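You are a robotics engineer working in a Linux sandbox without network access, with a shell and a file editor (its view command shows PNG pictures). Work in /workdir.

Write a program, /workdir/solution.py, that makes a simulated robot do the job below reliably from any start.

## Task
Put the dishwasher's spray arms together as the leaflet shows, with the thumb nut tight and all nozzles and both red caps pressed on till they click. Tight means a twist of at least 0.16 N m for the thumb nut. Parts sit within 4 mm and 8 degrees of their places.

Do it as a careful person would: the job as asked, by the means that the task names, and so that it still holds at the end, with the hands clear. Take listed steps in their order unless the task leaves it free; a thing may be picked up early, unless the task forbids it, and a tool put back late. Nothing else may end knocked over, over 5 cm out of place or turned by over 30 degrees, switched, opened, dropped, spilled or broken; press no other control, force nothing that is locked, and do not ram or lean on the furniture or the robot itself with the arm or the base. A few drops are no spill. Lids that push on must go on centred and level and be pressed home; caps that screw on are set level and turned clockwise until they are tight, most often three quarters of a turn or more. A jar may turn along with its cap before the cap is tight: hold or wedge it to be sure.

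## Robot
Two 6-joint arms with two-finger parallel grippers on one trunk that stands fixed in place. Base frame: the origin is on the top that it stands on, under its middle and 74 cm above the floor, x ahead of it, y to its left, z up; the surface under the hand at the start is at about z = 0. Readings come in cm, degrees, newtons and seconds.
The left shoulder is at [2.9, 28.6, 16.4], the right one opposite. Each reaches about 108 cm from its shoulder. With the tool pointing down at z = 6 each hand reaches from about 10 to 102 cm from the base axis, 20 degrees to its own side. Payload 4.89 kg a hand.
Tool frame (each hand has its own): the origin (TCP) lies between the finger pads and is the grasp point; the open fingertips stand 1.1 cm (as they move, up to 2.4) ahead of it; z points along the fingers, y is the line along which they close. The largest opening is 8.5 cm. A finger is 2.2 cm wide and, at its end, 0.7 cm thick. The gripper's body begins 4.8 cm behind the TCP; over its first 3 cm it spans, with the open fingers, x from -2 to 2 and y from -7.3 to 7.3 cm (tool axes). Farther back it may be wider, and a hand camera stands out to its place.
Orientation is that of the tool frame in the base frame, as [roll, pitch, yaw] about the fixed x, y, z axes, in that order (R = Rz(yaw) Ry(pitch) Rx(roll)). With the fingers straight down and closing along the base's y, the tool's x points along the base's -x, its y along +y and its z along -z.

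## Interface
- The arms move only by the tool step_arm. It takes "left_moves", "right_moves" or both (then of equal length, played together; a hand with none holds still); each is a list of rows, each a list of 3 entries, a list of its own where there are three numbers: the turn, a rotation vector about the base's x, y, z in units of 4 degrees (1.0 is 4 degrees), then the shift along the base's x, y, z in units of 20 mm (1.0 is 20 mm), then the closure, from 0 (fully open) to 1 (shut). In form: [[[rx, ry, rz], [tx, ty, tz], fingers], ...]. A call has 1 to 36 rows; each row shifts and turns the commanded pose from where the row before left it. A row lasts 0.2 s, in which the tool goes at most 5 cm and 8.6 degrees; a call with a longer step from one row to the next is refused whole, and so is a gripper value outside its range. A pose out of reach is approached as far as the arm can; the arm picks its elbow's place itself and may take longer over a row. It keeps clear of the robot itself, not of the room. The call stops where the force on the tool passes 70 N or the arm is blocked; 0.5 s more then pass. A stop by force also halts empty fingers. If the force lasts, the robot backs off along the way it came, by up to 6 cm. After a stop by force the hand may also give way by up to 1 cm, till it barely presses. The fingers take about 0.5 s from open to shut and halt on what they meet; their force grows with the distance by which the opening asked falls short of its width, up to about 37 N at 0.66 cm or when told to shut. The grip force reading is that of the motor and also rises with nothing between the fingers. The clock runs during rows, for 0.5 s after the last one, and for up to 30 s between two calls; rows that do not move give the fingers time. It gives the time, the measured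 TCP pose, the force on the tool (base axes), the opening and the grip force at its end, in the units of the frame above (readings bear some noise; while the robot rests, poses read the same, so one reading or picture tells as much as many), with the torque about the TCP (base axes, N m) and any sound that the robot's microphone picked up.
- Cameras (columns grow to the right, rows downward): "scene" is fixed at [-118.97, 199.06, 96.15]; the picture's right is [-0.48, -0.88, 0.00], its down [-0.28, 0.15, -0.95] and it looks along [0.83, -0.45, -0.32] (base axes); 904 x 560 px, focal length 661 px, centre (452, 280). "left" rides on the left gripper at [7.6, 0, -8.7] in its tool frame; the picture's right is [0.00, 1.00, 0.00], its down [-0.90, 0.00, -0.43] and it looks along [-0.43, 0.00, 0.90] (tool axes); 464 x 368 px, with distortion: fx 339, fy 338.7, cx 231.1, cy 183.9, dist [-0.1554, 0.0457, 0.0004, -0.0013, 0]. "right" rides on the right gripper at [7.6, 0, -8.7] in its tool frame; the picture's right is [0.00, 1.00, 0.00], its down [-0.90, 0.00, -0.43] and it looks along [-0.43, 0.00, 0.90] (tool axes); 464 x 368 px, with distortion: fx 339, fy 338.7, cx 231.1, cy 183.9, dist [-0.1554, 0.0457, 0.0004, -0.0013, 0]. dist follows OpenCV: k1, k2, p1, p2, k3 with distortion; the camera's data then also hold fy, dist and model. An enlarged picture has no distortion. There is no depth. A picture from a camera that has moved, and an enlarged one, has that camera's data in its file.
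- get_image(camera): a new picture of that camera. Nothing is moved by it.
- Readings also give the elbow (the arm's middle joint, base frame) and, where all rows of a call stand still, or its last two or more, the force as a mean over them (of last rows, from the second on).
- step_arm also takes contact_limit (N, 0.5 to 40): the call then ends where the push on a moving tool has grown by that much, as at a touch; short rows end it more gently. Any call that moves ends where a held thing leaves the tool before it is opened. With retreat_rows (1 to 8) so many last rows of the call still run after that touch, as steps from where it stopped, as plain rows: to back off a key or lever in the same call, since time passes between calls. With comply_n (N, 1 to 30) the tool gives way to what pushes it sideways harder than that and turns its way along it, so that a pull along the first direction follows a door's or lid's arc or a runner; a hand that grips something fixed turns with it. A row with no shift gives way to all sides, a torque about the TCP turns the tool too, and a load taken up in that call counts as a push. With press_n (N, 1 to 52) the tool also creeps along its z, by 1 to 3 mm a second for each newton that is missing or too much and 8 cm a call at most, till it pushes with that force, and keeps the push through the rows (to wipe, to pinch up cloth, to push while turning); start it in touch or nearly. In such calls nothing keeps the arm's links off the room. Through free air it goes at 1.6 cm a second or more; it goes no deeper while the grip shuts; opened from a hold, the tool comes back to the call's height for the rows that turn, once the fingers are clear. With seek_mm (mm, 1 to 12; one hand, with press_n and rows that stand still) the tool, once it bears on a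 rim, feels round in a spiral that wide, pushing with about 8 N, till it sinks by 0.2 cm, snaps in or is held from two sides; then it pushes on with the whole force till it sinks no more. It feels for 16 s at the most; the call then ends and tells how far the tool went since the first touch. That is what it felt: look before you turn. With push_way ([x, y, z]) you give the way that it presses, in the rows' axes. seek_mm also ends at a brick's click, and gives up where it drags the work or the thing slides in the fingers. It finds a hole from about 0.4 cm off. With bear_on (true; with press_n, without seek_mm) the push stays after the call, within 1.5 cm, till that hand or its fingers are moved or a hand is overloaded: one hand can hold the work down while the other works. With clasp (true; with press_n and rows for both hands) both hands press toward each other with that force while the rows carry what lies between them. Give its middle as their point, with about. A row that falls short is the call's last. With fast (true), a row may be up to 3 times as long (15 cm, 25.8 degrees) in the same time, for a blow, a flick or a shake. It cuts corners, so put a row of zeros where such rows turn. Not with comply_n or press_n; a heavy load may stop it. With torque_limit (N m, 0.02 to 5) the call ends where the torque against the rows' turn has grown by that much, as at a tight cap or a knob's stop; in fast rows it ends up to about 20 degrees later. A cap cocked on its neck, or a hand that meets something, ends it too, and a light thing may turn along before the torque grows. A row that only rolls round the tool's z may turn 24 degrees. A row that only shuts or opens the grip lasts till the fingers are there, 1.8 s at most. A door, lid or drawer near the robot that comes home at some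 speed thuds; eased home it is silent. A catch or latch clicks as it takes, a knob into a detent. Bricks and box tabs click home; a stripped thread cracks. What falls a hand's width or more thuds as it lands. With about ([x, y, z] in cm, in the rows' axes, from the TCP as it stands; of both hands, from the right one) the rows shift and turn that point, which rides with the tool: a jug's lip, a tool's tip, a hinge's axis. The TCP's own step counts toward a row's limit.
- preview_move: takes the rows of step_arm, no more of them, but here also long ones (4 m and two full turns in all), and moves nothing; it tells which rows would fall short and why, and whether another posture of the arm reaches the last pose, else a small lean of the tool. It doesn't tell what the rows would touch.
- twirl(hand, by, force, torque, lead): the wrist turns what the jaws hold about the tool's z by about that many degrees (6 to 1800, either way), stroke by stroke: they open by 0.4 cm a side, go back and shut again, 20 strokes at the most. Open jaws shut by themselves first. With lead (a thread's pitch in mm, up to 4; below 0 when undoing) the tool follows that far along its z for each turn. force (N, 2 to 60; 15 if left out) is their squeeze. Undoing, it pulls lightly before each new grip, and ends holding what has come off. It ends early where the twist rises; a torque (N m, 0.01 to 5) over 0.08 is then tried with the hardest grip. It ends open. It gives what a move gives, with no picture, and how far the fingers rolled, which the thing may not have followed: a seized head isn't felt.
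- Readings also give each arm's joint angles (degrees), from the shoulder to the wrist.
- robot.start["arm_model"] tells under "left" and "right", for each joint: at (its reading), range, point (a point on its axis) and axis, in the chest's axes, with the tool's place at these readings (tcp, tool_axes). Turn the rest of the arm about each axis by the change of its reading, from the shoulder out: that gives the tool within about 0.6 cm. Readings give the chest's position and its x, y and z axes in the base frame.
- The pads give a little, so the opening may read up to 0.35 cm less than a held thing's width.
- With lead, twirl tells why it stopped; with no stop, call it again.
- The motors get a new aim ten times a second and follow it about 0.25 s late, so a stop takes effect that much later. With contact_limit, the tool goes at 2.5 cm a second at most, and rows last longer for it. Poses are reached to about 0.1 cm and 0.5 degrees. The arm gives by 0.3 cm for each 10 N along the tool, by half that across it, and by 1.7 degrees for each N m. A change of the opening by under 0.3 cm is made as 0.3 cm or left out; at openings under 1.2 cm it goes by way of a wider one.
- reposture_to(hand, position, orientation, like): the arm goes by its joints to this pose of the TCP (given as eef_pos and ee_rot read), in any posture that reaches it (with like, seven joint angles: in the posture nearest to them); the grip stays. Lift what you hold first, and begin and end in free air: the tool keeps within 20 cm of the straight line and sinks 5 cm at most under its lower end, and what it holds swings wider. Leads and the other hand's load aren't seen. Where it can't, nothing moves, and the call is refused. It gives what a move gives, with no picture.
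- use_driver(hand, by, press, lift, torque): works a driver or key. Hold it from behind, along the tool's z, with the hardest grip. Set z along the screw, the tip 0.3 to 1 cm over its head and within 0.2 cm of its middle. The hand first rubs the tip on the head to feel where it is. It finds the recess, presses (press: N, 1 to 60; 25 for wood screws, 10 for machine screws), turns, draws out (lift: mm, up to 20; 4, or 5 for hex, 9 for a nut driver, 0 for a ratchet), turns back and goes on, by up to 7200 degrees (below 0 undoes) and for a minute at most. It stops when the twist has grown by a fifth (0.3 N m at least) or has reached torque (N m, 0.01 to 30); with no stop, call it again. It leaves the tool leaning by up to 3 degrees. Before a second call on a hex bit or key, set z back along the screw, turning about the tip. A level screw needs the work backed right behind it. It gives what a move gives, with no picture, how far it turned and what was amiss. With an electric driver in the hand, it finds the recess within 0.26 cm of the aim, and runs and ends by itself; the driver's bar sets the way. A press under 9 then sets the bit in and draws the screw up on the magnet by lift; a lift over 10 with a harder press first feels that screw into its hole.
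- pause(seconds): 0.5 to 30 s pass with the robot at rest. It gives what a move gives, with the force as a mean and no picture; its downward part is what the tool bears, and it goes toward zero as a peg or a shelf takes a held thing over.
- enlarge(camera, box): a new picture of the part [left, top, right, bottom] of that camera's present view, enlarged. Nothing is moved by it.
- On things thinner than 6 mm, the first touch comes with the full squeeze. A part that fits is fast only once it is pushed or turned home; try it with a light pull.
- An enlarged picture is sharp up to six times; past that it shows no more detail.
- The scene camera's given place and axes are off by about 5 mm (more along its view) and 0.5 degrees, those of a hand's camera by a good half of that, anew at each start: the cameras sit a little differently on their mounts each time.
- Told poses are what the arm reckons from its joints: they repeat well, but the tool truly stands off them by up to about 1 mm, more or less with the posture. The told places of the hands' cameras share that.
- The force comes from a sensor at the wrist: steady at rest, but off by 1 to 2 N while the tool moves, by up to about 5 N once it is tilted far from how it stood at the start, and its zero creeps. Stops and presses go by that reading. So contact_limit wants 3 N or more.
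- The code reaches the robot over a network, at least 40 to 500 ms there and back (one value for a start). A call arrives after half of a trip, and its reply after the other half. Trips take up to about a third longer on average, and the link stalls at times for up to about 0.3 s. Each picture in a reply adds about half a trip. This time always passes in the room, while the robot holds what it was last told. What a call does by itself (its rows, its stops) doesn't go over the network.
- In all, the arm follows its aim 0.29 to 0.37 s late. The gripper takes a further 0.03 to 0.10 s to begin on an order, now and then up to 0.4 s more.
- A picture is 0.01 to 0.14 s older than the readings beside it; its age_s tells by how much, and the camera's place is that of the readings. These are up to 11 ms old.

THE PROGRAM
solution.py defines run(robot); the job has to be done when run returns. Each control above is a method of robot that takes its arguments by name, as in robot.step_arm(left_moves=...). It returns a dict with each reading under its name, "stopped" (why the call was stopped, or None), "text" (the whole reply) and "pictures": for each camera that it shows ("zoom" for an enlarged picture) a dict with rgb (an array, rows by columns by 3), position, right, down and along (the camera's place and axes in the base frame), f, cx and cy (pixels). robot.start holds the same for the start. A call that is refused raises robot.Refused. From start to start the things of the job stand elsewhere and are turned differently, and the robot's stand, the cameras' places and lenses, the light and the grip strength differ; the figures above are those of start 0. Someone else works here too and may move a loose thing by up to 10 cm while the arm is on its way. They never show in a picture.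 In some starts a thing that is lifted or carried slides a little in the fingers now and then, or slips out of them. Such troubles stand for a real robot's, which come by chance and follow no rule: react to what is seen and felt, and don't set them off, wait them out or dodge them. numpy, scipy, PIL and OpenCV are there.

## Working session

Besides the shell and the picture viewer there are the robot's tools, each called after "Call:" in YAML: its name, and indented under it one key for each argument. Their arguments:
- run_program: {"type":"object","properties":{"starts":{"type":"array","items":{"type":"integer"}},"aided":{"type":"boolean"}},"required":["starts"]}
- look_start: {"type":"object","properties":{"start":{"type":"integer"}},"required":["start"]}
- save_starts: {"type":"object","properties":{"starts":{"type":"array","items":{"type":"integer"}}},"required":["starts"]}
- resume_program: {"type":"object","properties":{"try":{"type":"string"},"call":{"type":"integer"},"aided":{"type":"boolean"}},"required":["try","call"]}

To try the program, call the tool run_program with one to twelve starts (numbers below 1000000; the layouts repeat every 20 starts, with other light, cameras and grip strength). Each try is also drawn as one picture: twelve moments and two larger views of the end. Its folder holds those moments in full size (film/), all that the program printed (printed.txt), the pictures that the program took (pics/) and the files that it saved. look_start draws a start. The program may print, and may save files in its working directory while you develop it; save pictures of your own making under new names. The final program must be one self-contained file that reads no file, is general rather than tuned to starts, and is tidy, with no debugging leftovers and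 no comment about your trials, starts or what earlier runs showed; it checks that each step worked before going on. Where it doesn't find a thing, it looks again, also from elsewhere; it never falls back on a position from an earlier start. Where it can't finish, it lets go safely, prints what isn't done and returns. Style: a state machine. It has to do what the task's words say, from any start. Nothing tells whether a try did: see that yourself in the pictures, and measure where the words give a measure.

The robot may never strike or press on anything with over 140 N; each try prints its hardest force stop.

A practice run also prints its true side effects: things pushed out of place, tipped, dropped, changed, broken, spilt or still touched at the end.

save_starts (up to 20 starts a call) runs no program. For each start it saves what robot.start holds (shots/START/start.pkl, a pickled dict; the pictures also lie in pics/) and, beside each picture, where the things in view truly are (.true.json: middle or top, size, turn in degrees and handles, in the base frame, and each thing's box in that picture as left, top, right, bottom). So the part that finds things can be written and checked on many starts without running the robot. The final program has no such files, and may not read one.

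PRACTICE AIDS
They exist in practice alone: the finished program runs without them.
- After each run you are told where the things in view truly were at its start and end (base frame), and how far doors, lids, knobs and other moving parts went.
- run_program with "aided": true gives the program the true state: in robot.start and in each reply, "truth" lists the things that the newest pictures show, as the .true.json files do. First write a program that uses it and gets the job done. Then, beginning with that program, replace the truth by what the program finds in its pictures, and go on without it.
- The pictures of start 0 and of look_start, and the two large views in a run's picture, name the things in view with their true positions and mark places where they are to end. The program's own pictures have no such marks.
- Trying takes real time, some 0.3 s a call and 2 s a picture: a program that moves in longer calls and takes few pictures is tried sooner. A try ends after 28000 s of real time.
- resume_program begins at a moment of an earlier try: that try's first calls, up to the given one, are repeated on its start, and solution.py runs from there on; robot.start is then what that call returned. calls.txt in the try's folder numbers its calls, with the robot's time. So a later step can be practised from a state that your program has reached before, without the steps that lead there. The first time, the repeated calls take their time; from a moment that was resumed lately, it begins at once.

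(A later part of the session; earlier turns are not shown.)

Call:
run_program:
  starts: [100,101,102,103,104,105,106,107,124,125,126,127]
  aided: true

```text
start 100: the program ran to its end; ended at 313 s after 175 calls; force stops 0; side effects: none; picture: runs/019_start100/film.png
truly, at the start (base frame, cm): filter screen middle [44.1, 40.4, 1.1], turned -89.0 degrees; bearing ring middle [33.1, 42.6, 0.9], turned -89.0 degrees; wash arm middle [37.4, 28.2, 1.7], turned 1.0 degrees; rinse arm middle [37.5, -26.5, 1.7], turned -90.0 degrees; thumb nut middle [47.5, -38.0, 1.2], turned 0.0 degrees; flushing cap middle [26.1, 43.0, 1.1], turned 1.0 degrees; flushing cap middle [26.2, 36.0, 1.1], turned 1.0 degrees; wash arm leaflet middle [64.5, 0.0, 13.3], turned -90.0 degrees; left wash arm tray middle [37.2, 35.7, 0.7], turned -89.0 degrees; right wash arm tray middle [37.5, -34.5, 0.7], turned -90.0 degrees
truly, at the end (base frame, cm): spindle foot middle [27.0, 2.9, 4.6], turned -150.0 degrees; filter screen middle [27.0, 2.9, 1.9], turned -92.0 degrees; bearing ring middle [27.0, 2.9, 3.5], turned -16.0 degrees; wash arm middle [30.5, 11.1, 1.9], turned -9.0 degrees; rinse arm middle [37.5, -26.5, 1.7], turned -90.0 degrees; thumb nut middle [47.5, -38.0, 1.2], turned 0.0 degrees; rinse nozzle middle [27.0, -34.0, 1.3], turned 0.0 degrees; rinse nozzle middle [27.0, -41.5, 1.3], turned 0.0 degrees; rinse nozzle middle [33.2, -34.0, 1.3], turned 0.0 degrees; rinse nozzle middle [33.2, -41.5, 1.3], turned 0.0 degrees; rinse nozzle middle [39.4, -34.0, 1.3], turned 0.0 degrees; flushing cap middle [26.1, 43.0, 1.1], turned 1.0 degrees; flushing cap middle [26.2, 36.0, 1.1], turned 1.0 degrees; red staff t-shirt middle [18.8, -63.7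, 4.4], its own corners (two of the hem, then the upper outer ends) [[17.9, -54.3, 0.5], [20.7, -64.7, 0.2], [5.8, -55.6, 1.2], [24.7, -56.7, 0.1]], the middle of its top edge [15.5, -74.8, 0.5], 12% lying open; left wash arm tray middle [37.2, 35.7, 0.7], turned -89.0 degrees; right wash arm tray middle [37.5, -34.5, 0.7], turned -90.0 degrees
filter screen: it slipped out of the fingers
bearing ring: it slipped out of the fingers
bearing ring: it slipped out of the fingers
bearing ring: it slipped out of the fingers
wash arm: it slipped out of the fingers
wash arm: it is nowhere to be seen
Not done: wash arm, rinse arm, thumb nut, red cap, red cap, nozzle, nozzle, nozzle, nozzle, nozzle, nozzle

start 101: the program ran to its end; ended at 1273 s after 679 calls; force stops 0; side effects: arms nut is still touched; picture: runs/019_start101/film.png
truly, at the start (base frame, cm): spindle foot middle [35.6, -15.9, 4.6], turned -175.0 degrees; filter screen middle [38.9, 30.8, 1.1], turned -93.0 degrees; bearing ring middle [28.1, 33.8, 0.9], turned -93.0 degrees; wash arm middle [31.4, 19.2, 1.7], turned -3.0 degrees; rinse arm middle [32.5, -36.5, 1.7], turned -90.0 degrees; flushing cap middle [21.1, 34.7, 1.1], turned -3.0 degrees; wash arm leaflet middle [59.5, -10.0, 13.3], turned -90.0 degrees; red staff t-shirt middle [13.8, -73.7, 4.4], its own corners (two of the hem, then the upper outer ends) [[12.9, -64.3, 0.5], [15.7, -74.7, 0.2], [0.8, -65.6, 1.2], [19.7, -66.7, 0.1]], the middle of its top edge [10.5, -84.8, 0.5], 12% lying open; left wash arm tray middle [31.7, 26.7, 0.7], turned -93.0 degrees
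truly, at the end (base frame, cm): spindle foot middle [35.5, -15.9, 4.6], turned -174.0 degrees; filter screen middle [35.6, -15.9, 1.9], turned -93.0 degrees; bearing ring middle [35.6, -15.9, 3.5], turned -96.0 degrees; wash arm middle [35.5, -15.9, 5.3], turned -174.0 degrees; rinse arm middle [35.5, -15.8, 7.1], turned -176.0 degrees; thumb nut middle [35.5, -15.9, 8.3], turned -23.0 degrees; rinse nozzle middle [36.1, -24.6, 8.4], turned -42.0 degrees; rinse nozzle middle [36.4, -28.4, 8.4], turned -42.0 degrees; rinse nozzle middle [35.9, -20.8, 8.5], turned -41.0 degrees; rinse nozzle middle [35.1, -10.8, 8.4], turned -86.0 degrees; rinse nozzle middle [34.8, -7.0, 8.4], turned -86.0 degrees; flushing cap middle [47.6, -14.6, 6.5], turned -12.0 degrees; flushing cap middle [23.4, -17.2, 6.5], turned 138.0 degrees; wash arm leaflet middle [59.5, -10.0, 13.3], turned -90.0 degrees; left wash arm tray middle [31.7, 26.7, 0.7], turned -93.0 degrees; right wash arm tray middle [32.4, -45.4, 0.7], turned -91.0 degrees
filter screen: it slipped out of the fingers
filter screen: it slipped out of the fingers
filter screen: it has not gone right down
bearing ring: it slipped out of the fingers
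rinse arm: it slipped out of the fingers
thumb nut: it slipped out of the fingers
thumb nut: the fingers did not close on it
thumb nut: the fingers did not close on it
thumb nut: the fingers did not close on it
thumb nut: the fingers did not close on it
thumb nut: the fingers did not close on it
The spray arms are together.
UNDO torque -0.23 -0.23 -0.22 -0.26 -0.23 -0.23 -0.24 -0.23 -0.22 -0.20 -0.21 -0.20 -0.17 -0.18

start 102: the program ran to its end; ended at 876 s after 521 calls; force stops 0; side effects: arms nut is still touched; picture: runs/019_start102/film.png
truly, at the start (base frame, cm): spindle foot middle [27.5, -15.4, 4.6], turned 162.0 degrees; filter screen middle [44.3, 35.4, 1.1], turned -91.0 degrees; bearing ring middle [33.4, 38.1, 0.9], turned -91.0 degrees; wash arm middle [37.0, 23.5, 1.7], turned -1.0 degrees; rinse arm middle [37.5, -31.5, 1.7], turned -90.0 degrees; thumb nut middle [47.5, -43.0, 1.2], turned 0.0 degrees; flushing cap middle [26.4, 38.8, 1.1], turned -1.0 degrees; flushing cap middle [26.2, 31.8, 1.1], turned -1.0 degrees; right wash arm tray middle [37.5, -39.5, 0.7], turned -90.0 degrees; wash arm leaflet middle [64.5, -5.0, 13.3], turned -90.0 degrees
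truly, at the end (base frame, cm): spindle foot middle [27.5, -15.5, 4.6], turned 162.0 degrees; filter screen middle [27.5, -15.4, 1.9], turned -91.0 degrees; bearing ring middle [27.6, -15.5, 3.5], turned -97.0 degrees; wash arm middle [27.5, -15.5, 5.3], turned 179.0 degrees; rinse arm middle [27.5, -15.5, 7.1], turned 1.0 degrees; thumb nut middle [27.5, -15.5, 8.3], turned 8.0 degrees; rinse nozzle middle [27.6, -20.5, 8.4], turned -43.0 degrees; rinse nozzle middle [27.7, -24.3, 8.4], turned -43.0 degrees; rinse nozzle middle [27.2, -6.7, 8.4], turned -89.0 degrees; rinse nozzle middle [25.1, -18.1, 2.2], turned -171.0 degrees; rinse nozzle middle [27.3, -10.5, 8.4], turned -88.0 degrees; flushing cap middle [39.7, -15.7, 6.5], turned -48.0 degrees; flushing cap middle [15.3, -15.4, 6.5], turned 130.0 degrees; left wash arm tray middle [37.2, 31.0, 0.7], turned -91.0 degrees; right wash arm tray middle [37.5, -39.5, 0.7], turned -90.0 degrees; wash arm leaflet middle [64.5, -5.0, 13.3], turned -90.0 degrees
rinse arm: it slipped out of the fingers
rinse arm: it did not go down the spindle
red cap: it slipped out of the fingers
red cap: it needed another push
nozzle: it slipped out of the fingers
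nozzle: it slipped out of the fingers
nozzle: it needed another push
nozzle: it slipped out of the fingers
nozzle: it needed another push
nozzle: it lies out of reach
nozzle: it lies out of reach
nozzle: it lies out of reach
nozzle: it lies out of reach
nozzle: it lies out of reach
nozzle: it lies out of reach
nozzle: it lies out of reach
nozzle: it lies out of reach
nozzle: it lies out of reach
nozzle: it lies out of reach
nozzle: it lies out of reach
SKIPPED nozzle
The spray arms are together.
UNDO torque -0.04 -0.09 -0.13 -0.19 -0.20 -0.26 -0.29 -0.28 -0.25 -0.30 -0.29 -0.20 -0.26 -0.27

start 103: the program crashed; ended at 1287 s after 793 calls; force stops 0; side effects: arms leaflet on the floor; picture: runs/019_start103/film.png
truly, at the start (base frame, cm): spindle foot middle [21.5, -3.4, 4.6], turned -20.0 degrees; filter screen middle [40.7, 32.4, 1.1], turned -92.0 degrees; bearing ring middle [29.8, 35.3, 0.9], turned -92.0 degrees; wash arm middle [33.3, 20.7, 1.7], turned -2.0 degrees; rinse arm middle [32.5, -36.5, 1.7], turned -90.0 degrees; thumb nut middle [42.5, -48.0, 1.2], turned 0.0 degrees; flushing cap middle [22.9, 36.1, 1.1], turned -2.0 degrees; flushing cap middle [22.6, 29.1, 1.1], turned -2.0 degrees; wash arm leaflet middle [57.9, -8.6, 13.3], turned -92.0 degrees; red staff t-shirt middle [13.8, -73.7, 4.4], its own corners (two of the hem, then the upper outer ends) [[12.9, -64.3, 0.5], [15.7, -74.7, 0.2], [0.8, -65.6, 1.2], [19.7, -66.7, 0.1]], the middle of its top edge [10.5, -84.8, 0.5], 12% lying open; left wash arm tray middle [33.6, 28.2, 0.7], turned -92.0 degrees
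truly, at the end (base frame, cm): spindle foot middle [21.3, -3.6, 4.6], turned -20.0 degrees; filter screen middle [21.4, -3.6, 1.9], turned -68.0 degrees; wash arm middle [21.4, -3.6, 5.3], turned 0.0 degrees; rinse arm middle [21.4, -3.6, 7.1], turned -177.0 degrees; thumb nut middle [21.3, -3.6, 8.3], turned 12.0 degrees; rinse nozzle middle [34.5, -51.3, 1.3], turned 122.0 degrees; rinse nozzle middle [19.1, -16.3, 0.7], turned 61.0 degrees; rinse nozzle middle [21.6, -8.6, 8.4], turned -42.0 degrees; rinse nozzle middle [20.8, 9.0, 8.4], turned -80.0 degrees; rinse nozzle middle [21.0, 5.2, 8.5], turned -87.0 degrees; rinse nozzle middle [21.1, 1.4, 8.4], turned -87.0 degrees; flushing cap middle [22.5, 28.9, 2.6], turned -95.0 degrees; right wash arm tray middle [32.5, -44.5, 0.7], turned -90.0 degrees; left wash arm tray middle [33.6, 28.2, 0.7], turned -92.0 degrees; red staff t-shirt middle [13.9, -73.6, 4.0], its own corners (two of the hem, then the upper outer ends) [[12.8, -64.2, 0.5], [15.7, -74.8, 0.2], [0.8, -65.7, 1.2], [19.7, -66.7, 0.1]], the middle of its top edge [10.5, -84.8, 0.5], 12% lying open
it slipped out of the fingers
filter screen: it is not in its place
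filter screen: it slipped out of the fingers
bearing ring: it slipped out of the fingers
rinse arm: it slipped out of the fingers
rinse arm: it slipped out of the fingers
red cap: it slipped out of the fingers
red cap: it had to be turned over
red cap: it had to be turned over
red cap: it is nowhere to be seen
SKIPPED red cap
red cap: the arms cannot be turned
red cap: the arms cannot be turned
red cap: the arms cannot be turned
red cap: the arms cannot be turned
red cap: the arms cannot be turned
red cap: the arms cannot be turned
red cap: the arms cannot be turned
red cap: the arms cannot be turned
red cap: the arms cannot be turned
red cap: the arms cannot be turned
red cap: the arms cannot be turned
SKIPPED red cap
nozzle: it slipped out of the fingers
nozzle: it had to be turned over
nozzle: it slipped out of the fingers
nozzle: it is not in its place
nozzle: it slipped out of the fingers
nozzle: it is not in its place
nozzle: it is not where it was
nozzle: it had to be turned over
nozzle: it is not where it was
nozzle: it had to be turned over
nozzle: a move fell short
nozzle: a move fell short
nozzle: a move fell short
SKIPPED nozzle
nozzle: a move fell short
nozzle: a move fell short
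nozzle: a move fell short
nozzle: a move fell short
nozzle: a move fell short
nozzle: a move fell short
nozzle: a move fell short
nozzle: a move fell short
nozzle: a move fell short
nozzle: a move fell short
nozzle: a move fell short
SKIPPED nozzle
The spray arms are together.
Traceback (most recent call last):
  File "solution.py", line 1680, in run
    _AFTER(job)
    ~~~~~~^^^^^
  File "solution.py", line 1727, in _AFTER
    rig.travel(hand, grasp.shifted(3 * UP)); rig.feel(hand, grasp, 8); rig.grip(hand)
    ~~~~~~~~~~^^^^^^^^^^^^^^^^^^^^^^^^^^^^^
  File "solution.py", line 821, in travel
    self.go(hand, *self.route(hand, goal), stride=3.0 if hand.held else 4.0)
    ~~~~~~~^^^^^^^^^^^^^^^^^^^^^^^^^^^^^^^^^^^^^^^^^^^^^^^^^^^^^^^^^^^^^^^^^
  File "solution.py", line 812, in go
    self.go_together({hand: path}, stride)
    ~~~~~~~~~~~~~~~~^^^^^^^^^^^^^^^^^^^^^^
  File "solution.py", line 805, in go_together
    raise Hindered("a move fell short")
<run_path>.Hindered: a move fell short

start 104: the program ran to its end; ended at 278 s after 238 calls; force stops 0; side effects: none; picture: runs/019_start104/film.png
truly, at the start (base frame, cm): filter screen middle [40.3, 40.3, 1.1], turned -93.0 degrees; bearing ring middle [29.4, 43.3, 0.9], turned -93.0 degrees; wash arm middle [32.7, 28.7, 1.7], turned -3.0 degrees; rinse arm middle [32.5, -26.5, 1.7], turned -90.0 degrees; thumb nut middle [42.5, -38.0, 1.2], turned 0.0 degrees; flushing cap middle [22.1, 37.2, 1.1], turned -3.0 degrees; wash arm leaflet middle [59.5, 0.0, 13.3], turned -90.0 degrees; right wash arm tray middle [32.5, -34.5, 0.7], turned -90.0 degrees; left wash arm tray middle [33.1, 36.1, 0.7], turned -93.0 degrees
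truly, at the end (base frame, cm): spindle foot middle [25.2, 8.2, 4.6], turned 120.0 degrees; filter screen middle [25.2, 8.2, 1.9], turned -140.0 degrees; bearing ring middle [25.2, 8.3, 3.5], turned -40.0 degrees; wash arm middle [25.2, 8.2, 5.4], turned 1.0 degrees; rinse arm middle [16.4, 19.1, 3.6], turned 146.0 degrees; thumb nut middle [42.5, -38.0, 1.2], turned 0.0 degrees; rinse nozzle middle [28.2, -34.0, 1.3], turned 0.0 degrees; rinse nozzle middle [28.2, -41.5, 1.3], turned 0.0 degrees; rinse nozzle middle [34.4, -34.0, 1.3], turned 0.0 degrees; rinse nozzle middle [34.4, -41.5, 1.3], turned 0.0 degrees; flushing cap middle [22.4, 44.2, 1.1], turned -3.0 degrees; flushing cap middle [22.1, 37.2, 1.1], turned -3.0 degrees; left wash arm tray middle [33.1, 36.2, 0.7], turned -93.0 degrees; right wash arm tray middle [32.5, -34.5, 0.7], turned -90.0 degrees; red staff t-shirt middle [13.8, -63.7, 4.4], its own corners (two of the hem, then the upper outer ends) [[12.9, -54.3, 0.5], [15.7, -64.7, 0.2], [0.8, -55.6, 1.2], [19.7, -56.7, 0.1]], the middle of its top edge [10.5, -74.8, 0.5], 12% lying open
filter screen: it slipped out of the fingers
filter screen: it is not in its place
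filter screen: it slipped out of the fingers
bearing ring: it slipped out of the fingers
wash arm: it is not where it was
wash arm: it slipped out of the fingers
rinse arm: it slipped out of the fingers
rinse arm: it is not in its place
rinse arm: it lies out of reach
rinse arm: it lies out of reach
rinse arm: it lies out of reach
rinse arm: it lies out of reach
rinse arm: it lies out of reach
rinse arm: it lies out of reach
rinse arm: it lies out of reach
rinse arm: it lies out of reach
rinse arm: it lies out of reach
Not done: rinse arm, thumb nut, red cap, red cap, nozzle, nozzle, nozzle, nozzle, nozzle, nozzle

start 105: the program ran to its end; ended at 963 s after 619 calls; force stops 0; side effects: arms nut is still touched; picture: runs/019_start105/film.png
truly, at the start (base frame, cm): spindle foot middle [28.1, -4.8, 4.6], turned 101.0 degrees; filter screen middle [47.9, 39.2, 1.1], turned -78.0 degrees; bearing ring middle [36.6, 39.4, 0.9], turned -78.0 degrees; wash arm middle [43.5, 26.0, 1.7], turned 12.0 degrees; rinse arm middle [37.5, -31.5, 1.7], turned -90.0 degrees; thumb nut middle [47.5, -43.0, 1.2], turned 0.0 degrees; rinse nozzle middle [27.0, -39.0, 1.3], turned 0.0 degrees; rinse nozzle middle [33.2, -39.0, 1.3], turned 0.0 degrees; rinse nozzle middle [39.4, -39.0, 1.3], turned 0.0 degrees; rinse nozzle middle [39.4, -46.5, 1.3], turned 0.0 degrees; flushing cap middle [29.7, 38.5, 1.1], turned 12.0 degrees; flushing cap middle [31.1, 31.6, 1.1], turned 12.0 degrees; wash arm leaflet middle [64.5, -5.0, 13.3], turned -90.0 degrees; right wash arm tray middle [37.5, -39.5, 0.7], turned -90.0 degrees; left wash arm tray middle [42.0, 33.3, 0.7], turned -78.0 degrees
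truly, at the end (base frame, cm): spindle foot middle [28.1, -4.9, 4.6], turned 96.0 degrees; filter screen middle [28.1, -5.0, 1.9], turned -128.0 degrees; bearing ring middle [28.2, -4.9, 3.5], turned 32.0 degrees; wash arm middle [28.1, -5.0, 5.3], turned -179.0 degrees; rinse arm middle [28.1, -5.0, 7.1], turned -178.0 degrees; thumb nut middle [28.1, -4.9, 8.3], turned 8.0 degrees; rinse nozzle middle [28.4, -13.8, 8.4], turned -42.0 degrees; rinse nozzle middle [28.6, -17.6, 8.5], turned -43.0 degrees; rinse nozzle middle [28.3, -10.0, 8.4], turned 92.0 degrees; rinse nozzle middle [27.6, 7.6, 8.4], turned -87.0 degrees; rinse nozzle middle [27.7, 3.8, 8.4], turned -87.0 degrees; rinse nozzle middle [27.9, 0.0, 8.4], turned -87.0 degrees; flushing cap middle [15.9, -5.2, 6.5], turned 148.0 degrees; flushing cap middle [40.3, -4.8, 6.5], turned -167.0 degrees; left wash arm tray middle [42.0, 33.3, 0.7], turned -78.0 degrees; wash arm leaflet middle [64.5, -5.0, 13.3], turned -90.0 degrees
filter screen: it slipped out of the fingers
filter screen: it is not in its place
bearing ring: it slipped out of the fingers
bearing ring: the fingers did not close on it
bearing ring: it slipped out of the fingers
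nozzle: it needed another push
nozzle: it slipped out of the fingers
nozzle: it slipped out of the fingers
The spray arms are together.
UNDO torque -0.07 -0.15 -0.14 -0.21 -0.22 -0.21 -0.20 -0.20 -0.18 -0.20 -0.15 -0.21 -0.19 -0.16

start 106: the program ran to its end; ended at 934 s after 373 calls; force stops 1, the hardest at 71 N; side effects: none; picture: runs/019_start106/film.png
truly, at the start (base frame, cm): spindle foot middle [29.9, 0.7, 4.6], turned 5.0 degrees; filter screen middle [46.4, 40.4, 1.1], turned -93.0 degrees; bearing ring middle [35.5, 43.4, 0.9], turned -93.0 degrees; wash arm middle [38.7, 28.8, 1.7], turned -3.0 degrees; rinse arm middle [37.5, -26.5, 1.7], turned -90.0 degrees; thumb nut middle [47.5, -38.0, 1.2], turned 0.0 degrees; rinse nozzle middle [27.0, -34.0, 1.3], turned 0.0 degrees; rinse nozzle middle [27.0, -41.5, 1.3], turned 0.0 degrees; rinse nozzle middle [33.2, -34.0, 1.3], turned 0.0 degrees; rinse nozzle middle [33.2, -41.5, 1.3], turned 0.0 degrees; rinse nozzle middle [39.4, -34.0, 1.3], turned 0.0 degrees; rinse nozzle middle [39.4, -41.5, 1.3], turned 0.0 degrees; flushing cap middle [28.6, 44.3, 1.1], turned -3.0 degrees; flushing cap middle [28.2, 37.3, 1.1], turned -3.0 degrees; wash arm leaflet middle [64.5, 0.0, 13.3], turned -90.0 degrees; right wash arm tray middle [37.5, -34.5, 0.7], turned -90.0 degrees
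truly, at the end (base frame, cm): spindle foot middle [29.9, 0.7, 4.6], turned 5.0 degrees; filter screen middle [29.9, 0.7, 1.9], turned -90.0 degrees; wash arm middle [29.8, 0.7, 5.4], turned 9.0 degrees; rinse arm middle [18.7, 8.3, 3.9], turned -107.0 degrees; thumb nut middle [47.5, -38.0, 1.2], turned 0.0 degrees; rinse nozzle middle [27.0, -34.0, 1.3], turned 0.0 degrees; rinse nozzle middle [27.0, -41.5, 1.3], turned 0.0 degrees; rinse nozzle middle [33.2, -34.0, 1.3], turned 0.0 degrees; rinse nozzle middle [33.2, -41.5, 1.3], turned 0.0 degrees; rinse nozzle middle [39.4, -34.0, 1.3], turned 0.0 degrees; rinse nozzle middle [39.4, -41.5, 1.3], turned 0.0 degrees; flushing cap middle [28.6, 44.3, 1.1], turned -3.0 degrees; flushing cap middle [28.2, 37.3, 1.1], turned -3.0 degrees; red staff t-shirt middle [18.8, -63.7, 4.4], its own corners (two of the hem, then the upper outer ends) [[17.9, -54.3, 0.5], [20.7, -64.7, 0.2], [5.8, -55.6, 1.2], [24.7, -56.7, 0.1]], the middle of its top edge [15.5, -74.8, 0.5], 12% lying open; calculator minus key middle [78.4, 78.2, 17.9], slid to -0.0 (shut 0.0, open 0.4); calculator three key middle [78.4, 81.4, 17.9], slid to -0.0 (shut 0.0, open 0.4)
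truly, parts that move: calculator plus key slides from 0 (shut) to 4 (open) mm: -0 at the start, -0 to -0 on the way, -0 at the end; calculator equals key slides from 0 (shut) to 4 (open) mm: -0 at the start, -0 to -0 on the way, -0 at the end; calculator minus key slides from 0 (shut) to 4 (open) mm: -0 at the start, -0 to -0 on the way, -0 at the end; calculator three key slides from 0 (shut) to 4 (open) mm: -0 at the start, -0 to -0 on the way, -0 at the end
filter screen: it slipped out of the fingers
bearing ring: it slipped out of the fingers
rinse arm: it slipped out of the fingers
rinse arm: it is not where it was
rinse arm: the fingers did not close on it
rinse arm: the fingers met something
rinse arm: it is not where it was
rinse arm: it is not where it was
rinse arm: a move fell short
rinse arm: it is not where it was
rinse arm: it is nowhere to be seen
Not done: rinse arm, thumb nut, red cap, red cap, nozzle, nozzle, nozzle, nozzle, nozzle, nozzle

start 107: the program ran to its end; ended at 645 s after 422 calls; force stops 0; side effects: arms nut is still touched; picture: runs/019_start107/film.png
truly, at the start (base frame, cm): spindle foot middle [36.7, 2.0, 4.6], turned 40.0 degrees; filter screen middle [47.1, 36.4, 1.1], turned -92.0 degrees; wash arm middle [39.6, 24.7, 1.7], turned -2.0 degrees; rinse arm middle [37.5, -31.5, 1.7], turned -90.0 degrees; thumb nut middle [47.5, -43.0, 1.2], turned 0.0 degrees; left wash arm tray middle [39.9, 32.2, 0.7], turned -92.0 degrees; wash arm leaflet middle [64.5, -5.0, 13.3], turned -90.0 degrees; right wash arm tray middle [37.5, -39.5, 0.7], turned -90.0 degrees
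truly, at the end (base frame, cm): spindle foot middle [36.5, 1.9, 4.6], turned 30.0 degrees; filter screen middle [36.4, 1.9, 1.9], turned -98.0 degrees; wash arm middle [36.5, 2.0, 5.3], turned 91.0 degrees; rinse arm middle [36.5, 2.0, 7.1], turned 94.0 degrees; thumb nut middle [36.5, 1.9, 8.3], turned -81.0 degrees; flushing cap middle [36.7, -10.2, 6.5], turned -137.0 degrees; flushing cap middle [47.3, 36.8, 1.4], turned -140.0 degrees; left wash arm tray middle [39.9, 32.2, 0.7], turned -92.0 degrees; wash arm leaflet middle [64.5, -5.0, 13.3], turned -90.0 degrees; left sauce pump tray middle [29.7, -19.1, -23.9], turned -90.0 degrees; right wash arm tray middle [37.5, -39.5, 0.7], turned -90.0 degrees
filter screen: it slipped out of the fingers
rinse arm: it slipped out of the fingers
thumb nut: it slipped out of the fingers
red cap: it slipped out of the fingers
red cap: it is not in its place
red cap: it had to be turned over
red cap: a move fell short
red cap: there is no room to turn it over
red cap: there is no room to turn it over
red cap: there is no room to turn it over
red cap: there is no room to turn it over
red cap: there is no room to turn it over
red cap: there is no room to turn it over
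red cap: there is no room to turn it over
Not done: red cap, nozzle, nozzle, nozzle, nozzle, nozzle, nozzle
UNDO torque -0.22 -0.22 -0.19 -0.19 -0.20 -0.18 -0.18 -0.17 -0.14 -0.16 -0.15 -0.13 -0.13 -0.13

start 124: the program ran to its end; ended at 685 s after 343 calls; force stops 0; side effects: arms nut is still touched; picture: runs/019_start124/film.png
truly, at the start (base frame, cm): spindle foot middle [25.2, 8.2, 4.6], turned 120.0 degrees; filter screen middle [40.3, 40.3, 1.1], turned -93.0 degrees; bearing ring middle [29.4, 43.3, 0.9], turned -93.0 degrees; wash arm middle [32.7, 28.7, 1.7], turned -3.0 degrees; rinse arm middle [32.5, -26.5, 1.7], turned -90.0 degrees; flushing cap middle [22.4, 44.2, 1.1], turned -3.0 degrees; wash arm leaflet middle [59.5, 0.0, 13.3], turned -90.0 degrees; left wash arm tray middle [33.1, 36.1, 0.7], turned -93.0 degrees
truly, at the end (base frame, cm): spindle foot middle [25.1, 8.1, 4.6], turned 120.0 degrees; filter screen middle [25.1, 8.1, 1.9], turned -89.0 degrees; wash arm middle [25.1, 8.1, 5.3], turned 2.0 degrees; rinse arm middle [25.1, 8.1, 7.1], turned 6.0 degrees; thumb nut middle [25.1, 8.1, 8.3], turned 10.0 degrees; rinse nozzle middle [29.1, -10.5, 0.9], turned 56.0 degrees; rinse nozzle middle [30.9, -1.8, 0.8], turned 17.0 degrees; flushing cap middle [12.9, 7.6, 6.5], turned 134.0 degrees; flushing cap middle [37.3, 8.6, 6.5], turned -46.0 degrees; left wash arm tray middle [33.1, 36.1, 0.7], turned -93.0 degrees; wash arm leaflet middle [59.5, 0.0, 13.3], turned -90.0 degrees; right wash arm tray middle [32.5, -34.5, 0.7], turned -90.0 degrees
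filter screen: it slipped out of the fingers
bearing ring: it slipped out of the fingers
wash arm: it slipped out of the fingers
thumb nut: it slipped out of the fingers
nozzle: it slipped out of the fingers
nozzle: it slipped out of the fingers
nozzle: it slipped out of the fingers
nozzle: it lies out of reach
nozzle: it lies out of reach
nozzle: it lies out of reach
nozzle: it lies out of reach
nozzle: it lies out of reach
nozzle: it lies out of reach
nozzle: it lies out of reach
nozzle: it lies out of reach
SKIPPED nozzle
nozzle: it lies out of reach
nozzle: it lies out of reach
nozzle: it lies out of reach
nozzle: it lies out of reach
nozzle: it lies out of reach
nozzle: it lies out of reach
nozzle: it lies out of reach
nozzle: it lies out of reach
nozzle: it lies out of reach
nozzle: it lies out of reach
nozzle: it lies out of reach
SKIPPED nozzle
nozzle: it lies out of reach
nozzle: it lies out of reach
nozzle: it lies out of reach
nozzle: it lies out of reach
nozzle: it lies out of reach
nozzle: it lies out of reach
nozzle: it lies out of reach
nozzle: it lies out of reach
nozzle: it lies out of reach
nozzle: it lies out of reach
nozzle: it lies out of reach
SKIPPED nozzle
nozzle: it lies out of reach
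nozzle: it lies out of reach
nozzle: it lies out of reach
nozzle: it lies out of reach
nozzle: it lies out of reach
nozzle: it lies out of reach
nozzle: it lies out of reach
nozzle: it lies out of reach
nozzle: it lies out of reach
nozzle: it lies out of reach
nozzle: it lies out of reach
SKIPPED nozzle
nozzle: it lies out of reach
nozzle: it lies out of reach
nozzle: it lies out of reach
nozzle: it lies out of reach
nozzle: it lies out of reach
nozzle: it lies out of reach
nozzle: it lies out of reach
nozzle: it lies out of reach
nozzle: it lies out of reach
nozzle: it lies out of reach
nozzle: it lies out of reach
SKIPPED nozzle
nozzle: it lies out of reach
nozzle: it lies out of reach
nozzle: it lies out of reach
nozzle: it lies out of reach
nozzle: it lies out of reach
nozzle: it lies out of reach
nozzle: it lies out of reach
nozzle: it lies out of reach
nozzle: it lies out of reach
nozzle: it lies out of reach
nozzle: it lies out of reach
SKIPPED nozzle
The spray arms are together.
UNDO torque -0.21 -0.23 -0.23 -0.20 -0.18 -0.18 -0.19 -0.15 -0.11 -0.10 -0.08 -0.09 -0.15 -0.18

start 125: the program ran to its end; ended at 236 s after 136 calls; force stops 0; side effects: none; picture: runs/019_start125/film.png
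truly, at the start (base frame, cm): filter screen middle [47.9, 39.2, 1.1], turned -78.0 degrees; bearing ring middle [36.6, 39.4, 0.9], turned -78.0 degrees; wash arm middle [43.5, 26.0, 1.7], turned 12.0 degrees; rinse arm middle [37.5, -31.5, 1.7], turned -90.0 degrees; thumb nut middle [47.5, -43.0, 1.2], turned 0.0 degrees; flushing cap middle [31.1, 31.6, 1.1], turned 12.0 degrees; wash arm leaflet middle [64.5, -5.0, 13.3], turned -90.0 degrees; left wash arm tray middle [42.0, 33.3, 0.7], turned -78.0 degrees; right wash arm tray middle [37.5, -39.5, 0.7], turned -90.0 degrees
truly, at the end (base frame, cm): spindle foot middle [28.1, -4.8, 4.6], turned 101.0 degrees; filter screen middle [28.2, -4.8, 1.9], turned -131.0 degrees; bearing ring middle [28.2, -4.8, 3.5], turned -95.0 degrees; wash arm middle [30.1, -1.2, 3.9], turned -21.0 degrees; rinse arm middle [37.5, -31.5, 1.7], turned -90.0 degrees; thumb nut middle [47.5, -43.0, 1.2], turned 0.0 degrees; rinse nozzle middle [27.0, -39.0, 1.3], turned 0.0 degrees; rinse nozzle middle [27.0, -46.5, 1.3], turned 0.0 degrees; rinse nozzle middle [33.2, -39.0, 1.3], turned 0.0 degrees; rinse nozzle middle [33.2, -46.5, 1.3], turned 0.0 degrees; rinse nozzle middle [39.4, -39.0, 1.3], turned 0.0 degrees; rinse nozzle middle [39.4, -46.5, 1.3], turned 0.0 degrees; flushing cap middle [29.7, 38.5, 1.1], turned 12.0 degrees; flushing cap middle [31.1, 31.6, 1.1], turned 12.0 degrees; right wash arm tray middle [37.5, -39.5, 0.7], turned -90.0 degrees; left wash arm tray middle [42.0, 33.3, 0.7], turned -78.0 degrees
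filter screen: it slipped out of the fingers
filter screen: it is not where it was
bearing ring: it slipped out of the fingers
bearing ring: it slipped out of the fingers
wash arm: it slipped out of the fingers
wash arm: it slipped out of the fingers
wash arm: it is not in its place
wash arm: it lies out of reach
wash arm: it lies out of reach
wash arm: it lies out of reach
wash arm: it lies out of reach
wash arm: it lies out of reach
wash arm: it lies out of reach
wash arm: it lies out of reach
wash arm: it lies out of reach
Not done: wash arm, rinse arm, thumb nut, red cap, red cap, nozzle, nozzle, nozzle, nozzle, nozzle, nozzle

start 126: the program crashed; ended at 1153 s after 570 calls; force stops 1, the hardest at 430 N; side effects: pressed on low bench with the arm or base; picture: runs/019_start126/film.png
truly, at the start (base frame, cm): spindle foot middle [29.9, 0.7, 4.6], turned 5.0 degrees; filter screen middle [46.4, 40.4, 1.1], turned -93.0 degrees; bearing ring middle [35.5, 43.4, 0.9], turned -93.0 degrees; wash arm middle [38.7, 28.8, 1.7], turned -3.0 degrees; rinse arm middle [37.5, -26.5, 1.7], turned -90.0 degrees; thumb nut middle [47.5, -38.0, 1.2], turned 0.0 degrees; rinse nozzle middle [27.0, -34.0, 1.3], turned 0.0 degrees; rinse nozzle middle [27.0, -41.5, 1.3], turned 0.0 degrees; rinse nozzle middle [33.2, -34.0, 1.3], turned 0.0 degrees; rinse nozzle middle [33.2, -41.5, 1.3], turned 0.0 degrees; rinse nozzle middle [39.4, -34.0, 1.3], turned 0.0 degrees; rinse nozzle middle [39.4, -41.5, 1.3], turned 0.0 degrees; flushing cap middle [28.6, 44.3, 1.1], turned -3.0 degrees; flushing cap middle [28.2, 37.3, 1.1], turned -3.0 degrees; left wash arm tray middle [39.1, 36.2, 0.7], turned -93.0 degrees; wash arm leaflet middle [64.5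, 0.0, 13.3], turned -90.0 degrees
truly, at the end (base frame, cm): spindle foot middle [30.4, 3.9, 4.6], turned 14.0 degrees; filter screen middle [30.4, 4.0, 1.9], turned -79.0 degrees; wash arm middle [30.4, 4.0, 5.3], turned 52.0 degrees; rinse arm middle [30.4, 4.0, 7.1], turned 55.0 degrees; thumb nut middle [30.4, 3.9, 8.3], turned -37.0 degrees; rinse nozzle middle [22.8, -47.5, 1.3], turned 0.0 degrees; rinse nozzle middle [32.5, -32.5, 1.3], turned 81.0 degrees; rinse nozzle middle [28.0, -49.8, 1.1], turned -128.0 degrees; rinse nozzle middle [34.5, 1.1, 8.4], turned 145.0 degrees; rinse nozzle middle [37.6, -1.1, 8.4], turned 144.0 degrees; flushing cap middle [22.9, -5.6, 6.5], turned 1.0 degrees; flushing cap middle [37.9, 13.6, 6.5], turned -1.0 degrees; left wash arm tray middle [39.2, 36.3, 0.7], turned -93.0 degrees; wash arm leaflet middle [66.6, 6.9, 13.3], turned -92.0 degrees; right wash arm tray middle [30.1, -41.9, 0.7], turned -83.0 degrees
fingers
bearing ring: it slipped out of the fingers
rinse arm: it slipped out of the fingers
red cap: it slipped out of the fingers
red cap: it slipped out of the fingers
red cap: it is not in its place
red cap: it had to be turned over
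red cap: it had to be turned over
red cap: it had to be turned over
nozzle: it slipped out of the fingers
nozzle: it had to be turned over
nozzle: a move fell short
nozzle: a move fell short
nozzle: a move fell short
nozzle: a move fell short
nozzle: a move fell short
nozzle: a move fell short
nozzle: a move fell short
nozzle: a move fell short
nozzle: a move fell short
SKIPPED nozzle
nozzle: a move fell short
nozzle: a move fell short
nozzle: a move fell short
nozzle: a move fell short
nozzle: a move fell short
nozzle: a move fell short
nozzle: a move fell short
nozzle: a move fell short
nozzle: a move fell short
nozzle: a move fell short
nozzle: a move fell short
SKIPPED nozzle
nozzle: a move fell short
nozzle: a move fell short
nozzle: a move fell short
nozzle: a move fell short
nozzle: a move fell short
nozzle: a move fell short
nozzle: a move fell short
nozzle: a move fell short
nozzle: a move fell short
nozzle: a move fell short
nozzle: a move fell short
SKIPPED nozzle
nozzle: a move fell short
nozzle: a move fell short
nozzle: a move fell short
nozzle: a move fell short
nozzle: a move fell short
nozzle: a move fell short
nozzle: a move fell short
nozzle: a move fell short
nozzle: a move fell short
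nozzle: a move fell short
nozzle: a move fell short
SKIPPED nozzle
The spray arms are together.
Traceback (most recent call last):
  File "solution.py", line 1680, in run
    _AFTER(job)
    ~~~~~~^^^^^
  File "solution.py", line 1727, in _AFTER
    rig.travel(hand, grasp.shifted(3 * UP)); rig.feel(hand, grasp, 8); rig.grip(hand)
    ~~~~~~~~~~^^^^^^^^^^^^^^^^^^^^^^^^^^^^^
  File "solution.py", line 821, in travel
    self.go(hand, *self.route(hand, goal), stride=3.0 if hand.held else 4.0)
    ~~~~~~~^^^^^^^^^^^^^^^^^^^^^^^^^^^^^^^^^^^^^^^^^^^^^^^^^^^^^^^^^^^^^^^^^
  File "solution.py", line 812, in go
    self.go_together({hand: path}, stride)
    ~~~~~~~~~~~~~~~~^^^^^^^^^^^^^^^^^^^^^^
  File "solution.py", line 805, in go_together
    raise Hindered("a move fell short")
<run_path>.Hindered: a move fell short

start 127: the program ran to its end; ended at 980 s after 622 calls; force stops 0; side effects: arms nut is still touched; picture: runs/019_start127/film.png
truly, at the start (base frame, cm): spindle foot middle [36.7, 2.0, 4.6], turned 40.0 degrees; filter screen middle [47.1, 36.4, 1.1], turned -92.0 degrees; wash arm middle [39.6, 24.7, 1.7], turned -2.0 degrees; rinse arm middle [37.5, -31.5, 1.7], turned -90.0 degrees; left wash arm tray middle [39.9, 32.2, 0.7], turned -92.0 degrees; wash arm leaflet middle [64.5, -5.0, 13.3], turned -90.0 degrees; right wash arm tray middle [37.5, -39.5, 0.7], turned -90.0 degrees
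truly, at the end (base frame, cm): spindle foot middle [36.6, 2.0, 4.6], turned 33.0 degrees; filter screen middle [36.6, 2.0, 1.9], turned -96.0 degrees; wash arm middle [36.6, 1.9, 5.3], turned -178.0 degrees; rinse arm middle [36.5, 2.0, 7.1], turned -177.0 degrees; thumb nut middle [36.6, 2.0, 8.3], turned 9.0 degrees; rinse nozzle middle [37.0, -6.8, 8.4], turned -41.0 degrees; rinse nozzle middle [37.3, -10.5, 8.4], turned -42.0 degrees; rinse nozzle middle [36.8, -3.0, 8.4], turned 45.0 degrees; rinse nozzle middle [36.3, 7.0, 8.4], turned -86.0 degrees; rinse nozzle middle [36.1, 10.8, 8.4], turned -86.0 degrees; flushing cap middle [48.8, 2.3, 6.5], turned -46.0 degrees; flushing cap middle [24.4, 1.5, 6.5], turned 98.0 degrees; left wash arm tray middle [39.9, 32.2, 0.7], turned -92.0 degrees; wash arm leaflet middle [64.5, -5.0, 13.3], turned -90.0 degrees; right wash arm tray middle [37.5, -39.5, 0.7], turned -90.0 degrees
filter screen: it slipped out of the fingers
filter screen: it slipped out of the fingers
bearing ring: it slipped out of the fingers
wash arm: it slipped out of the fingers
red cap: it slipped out of the fingers
red cap: it slipped out of the fingers
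nozzle: it slipped out of the fingers
nozzle: it had to be turned over
nozzle: it needed another push
The spray arms are together.
UNDO torque -0.09 -0.11 -0.16 -0.23 -0.22 -0.17 -0.17 -0.15 -0.18 -0.18 -0.18 -0.15 -0.15 -0.16
```

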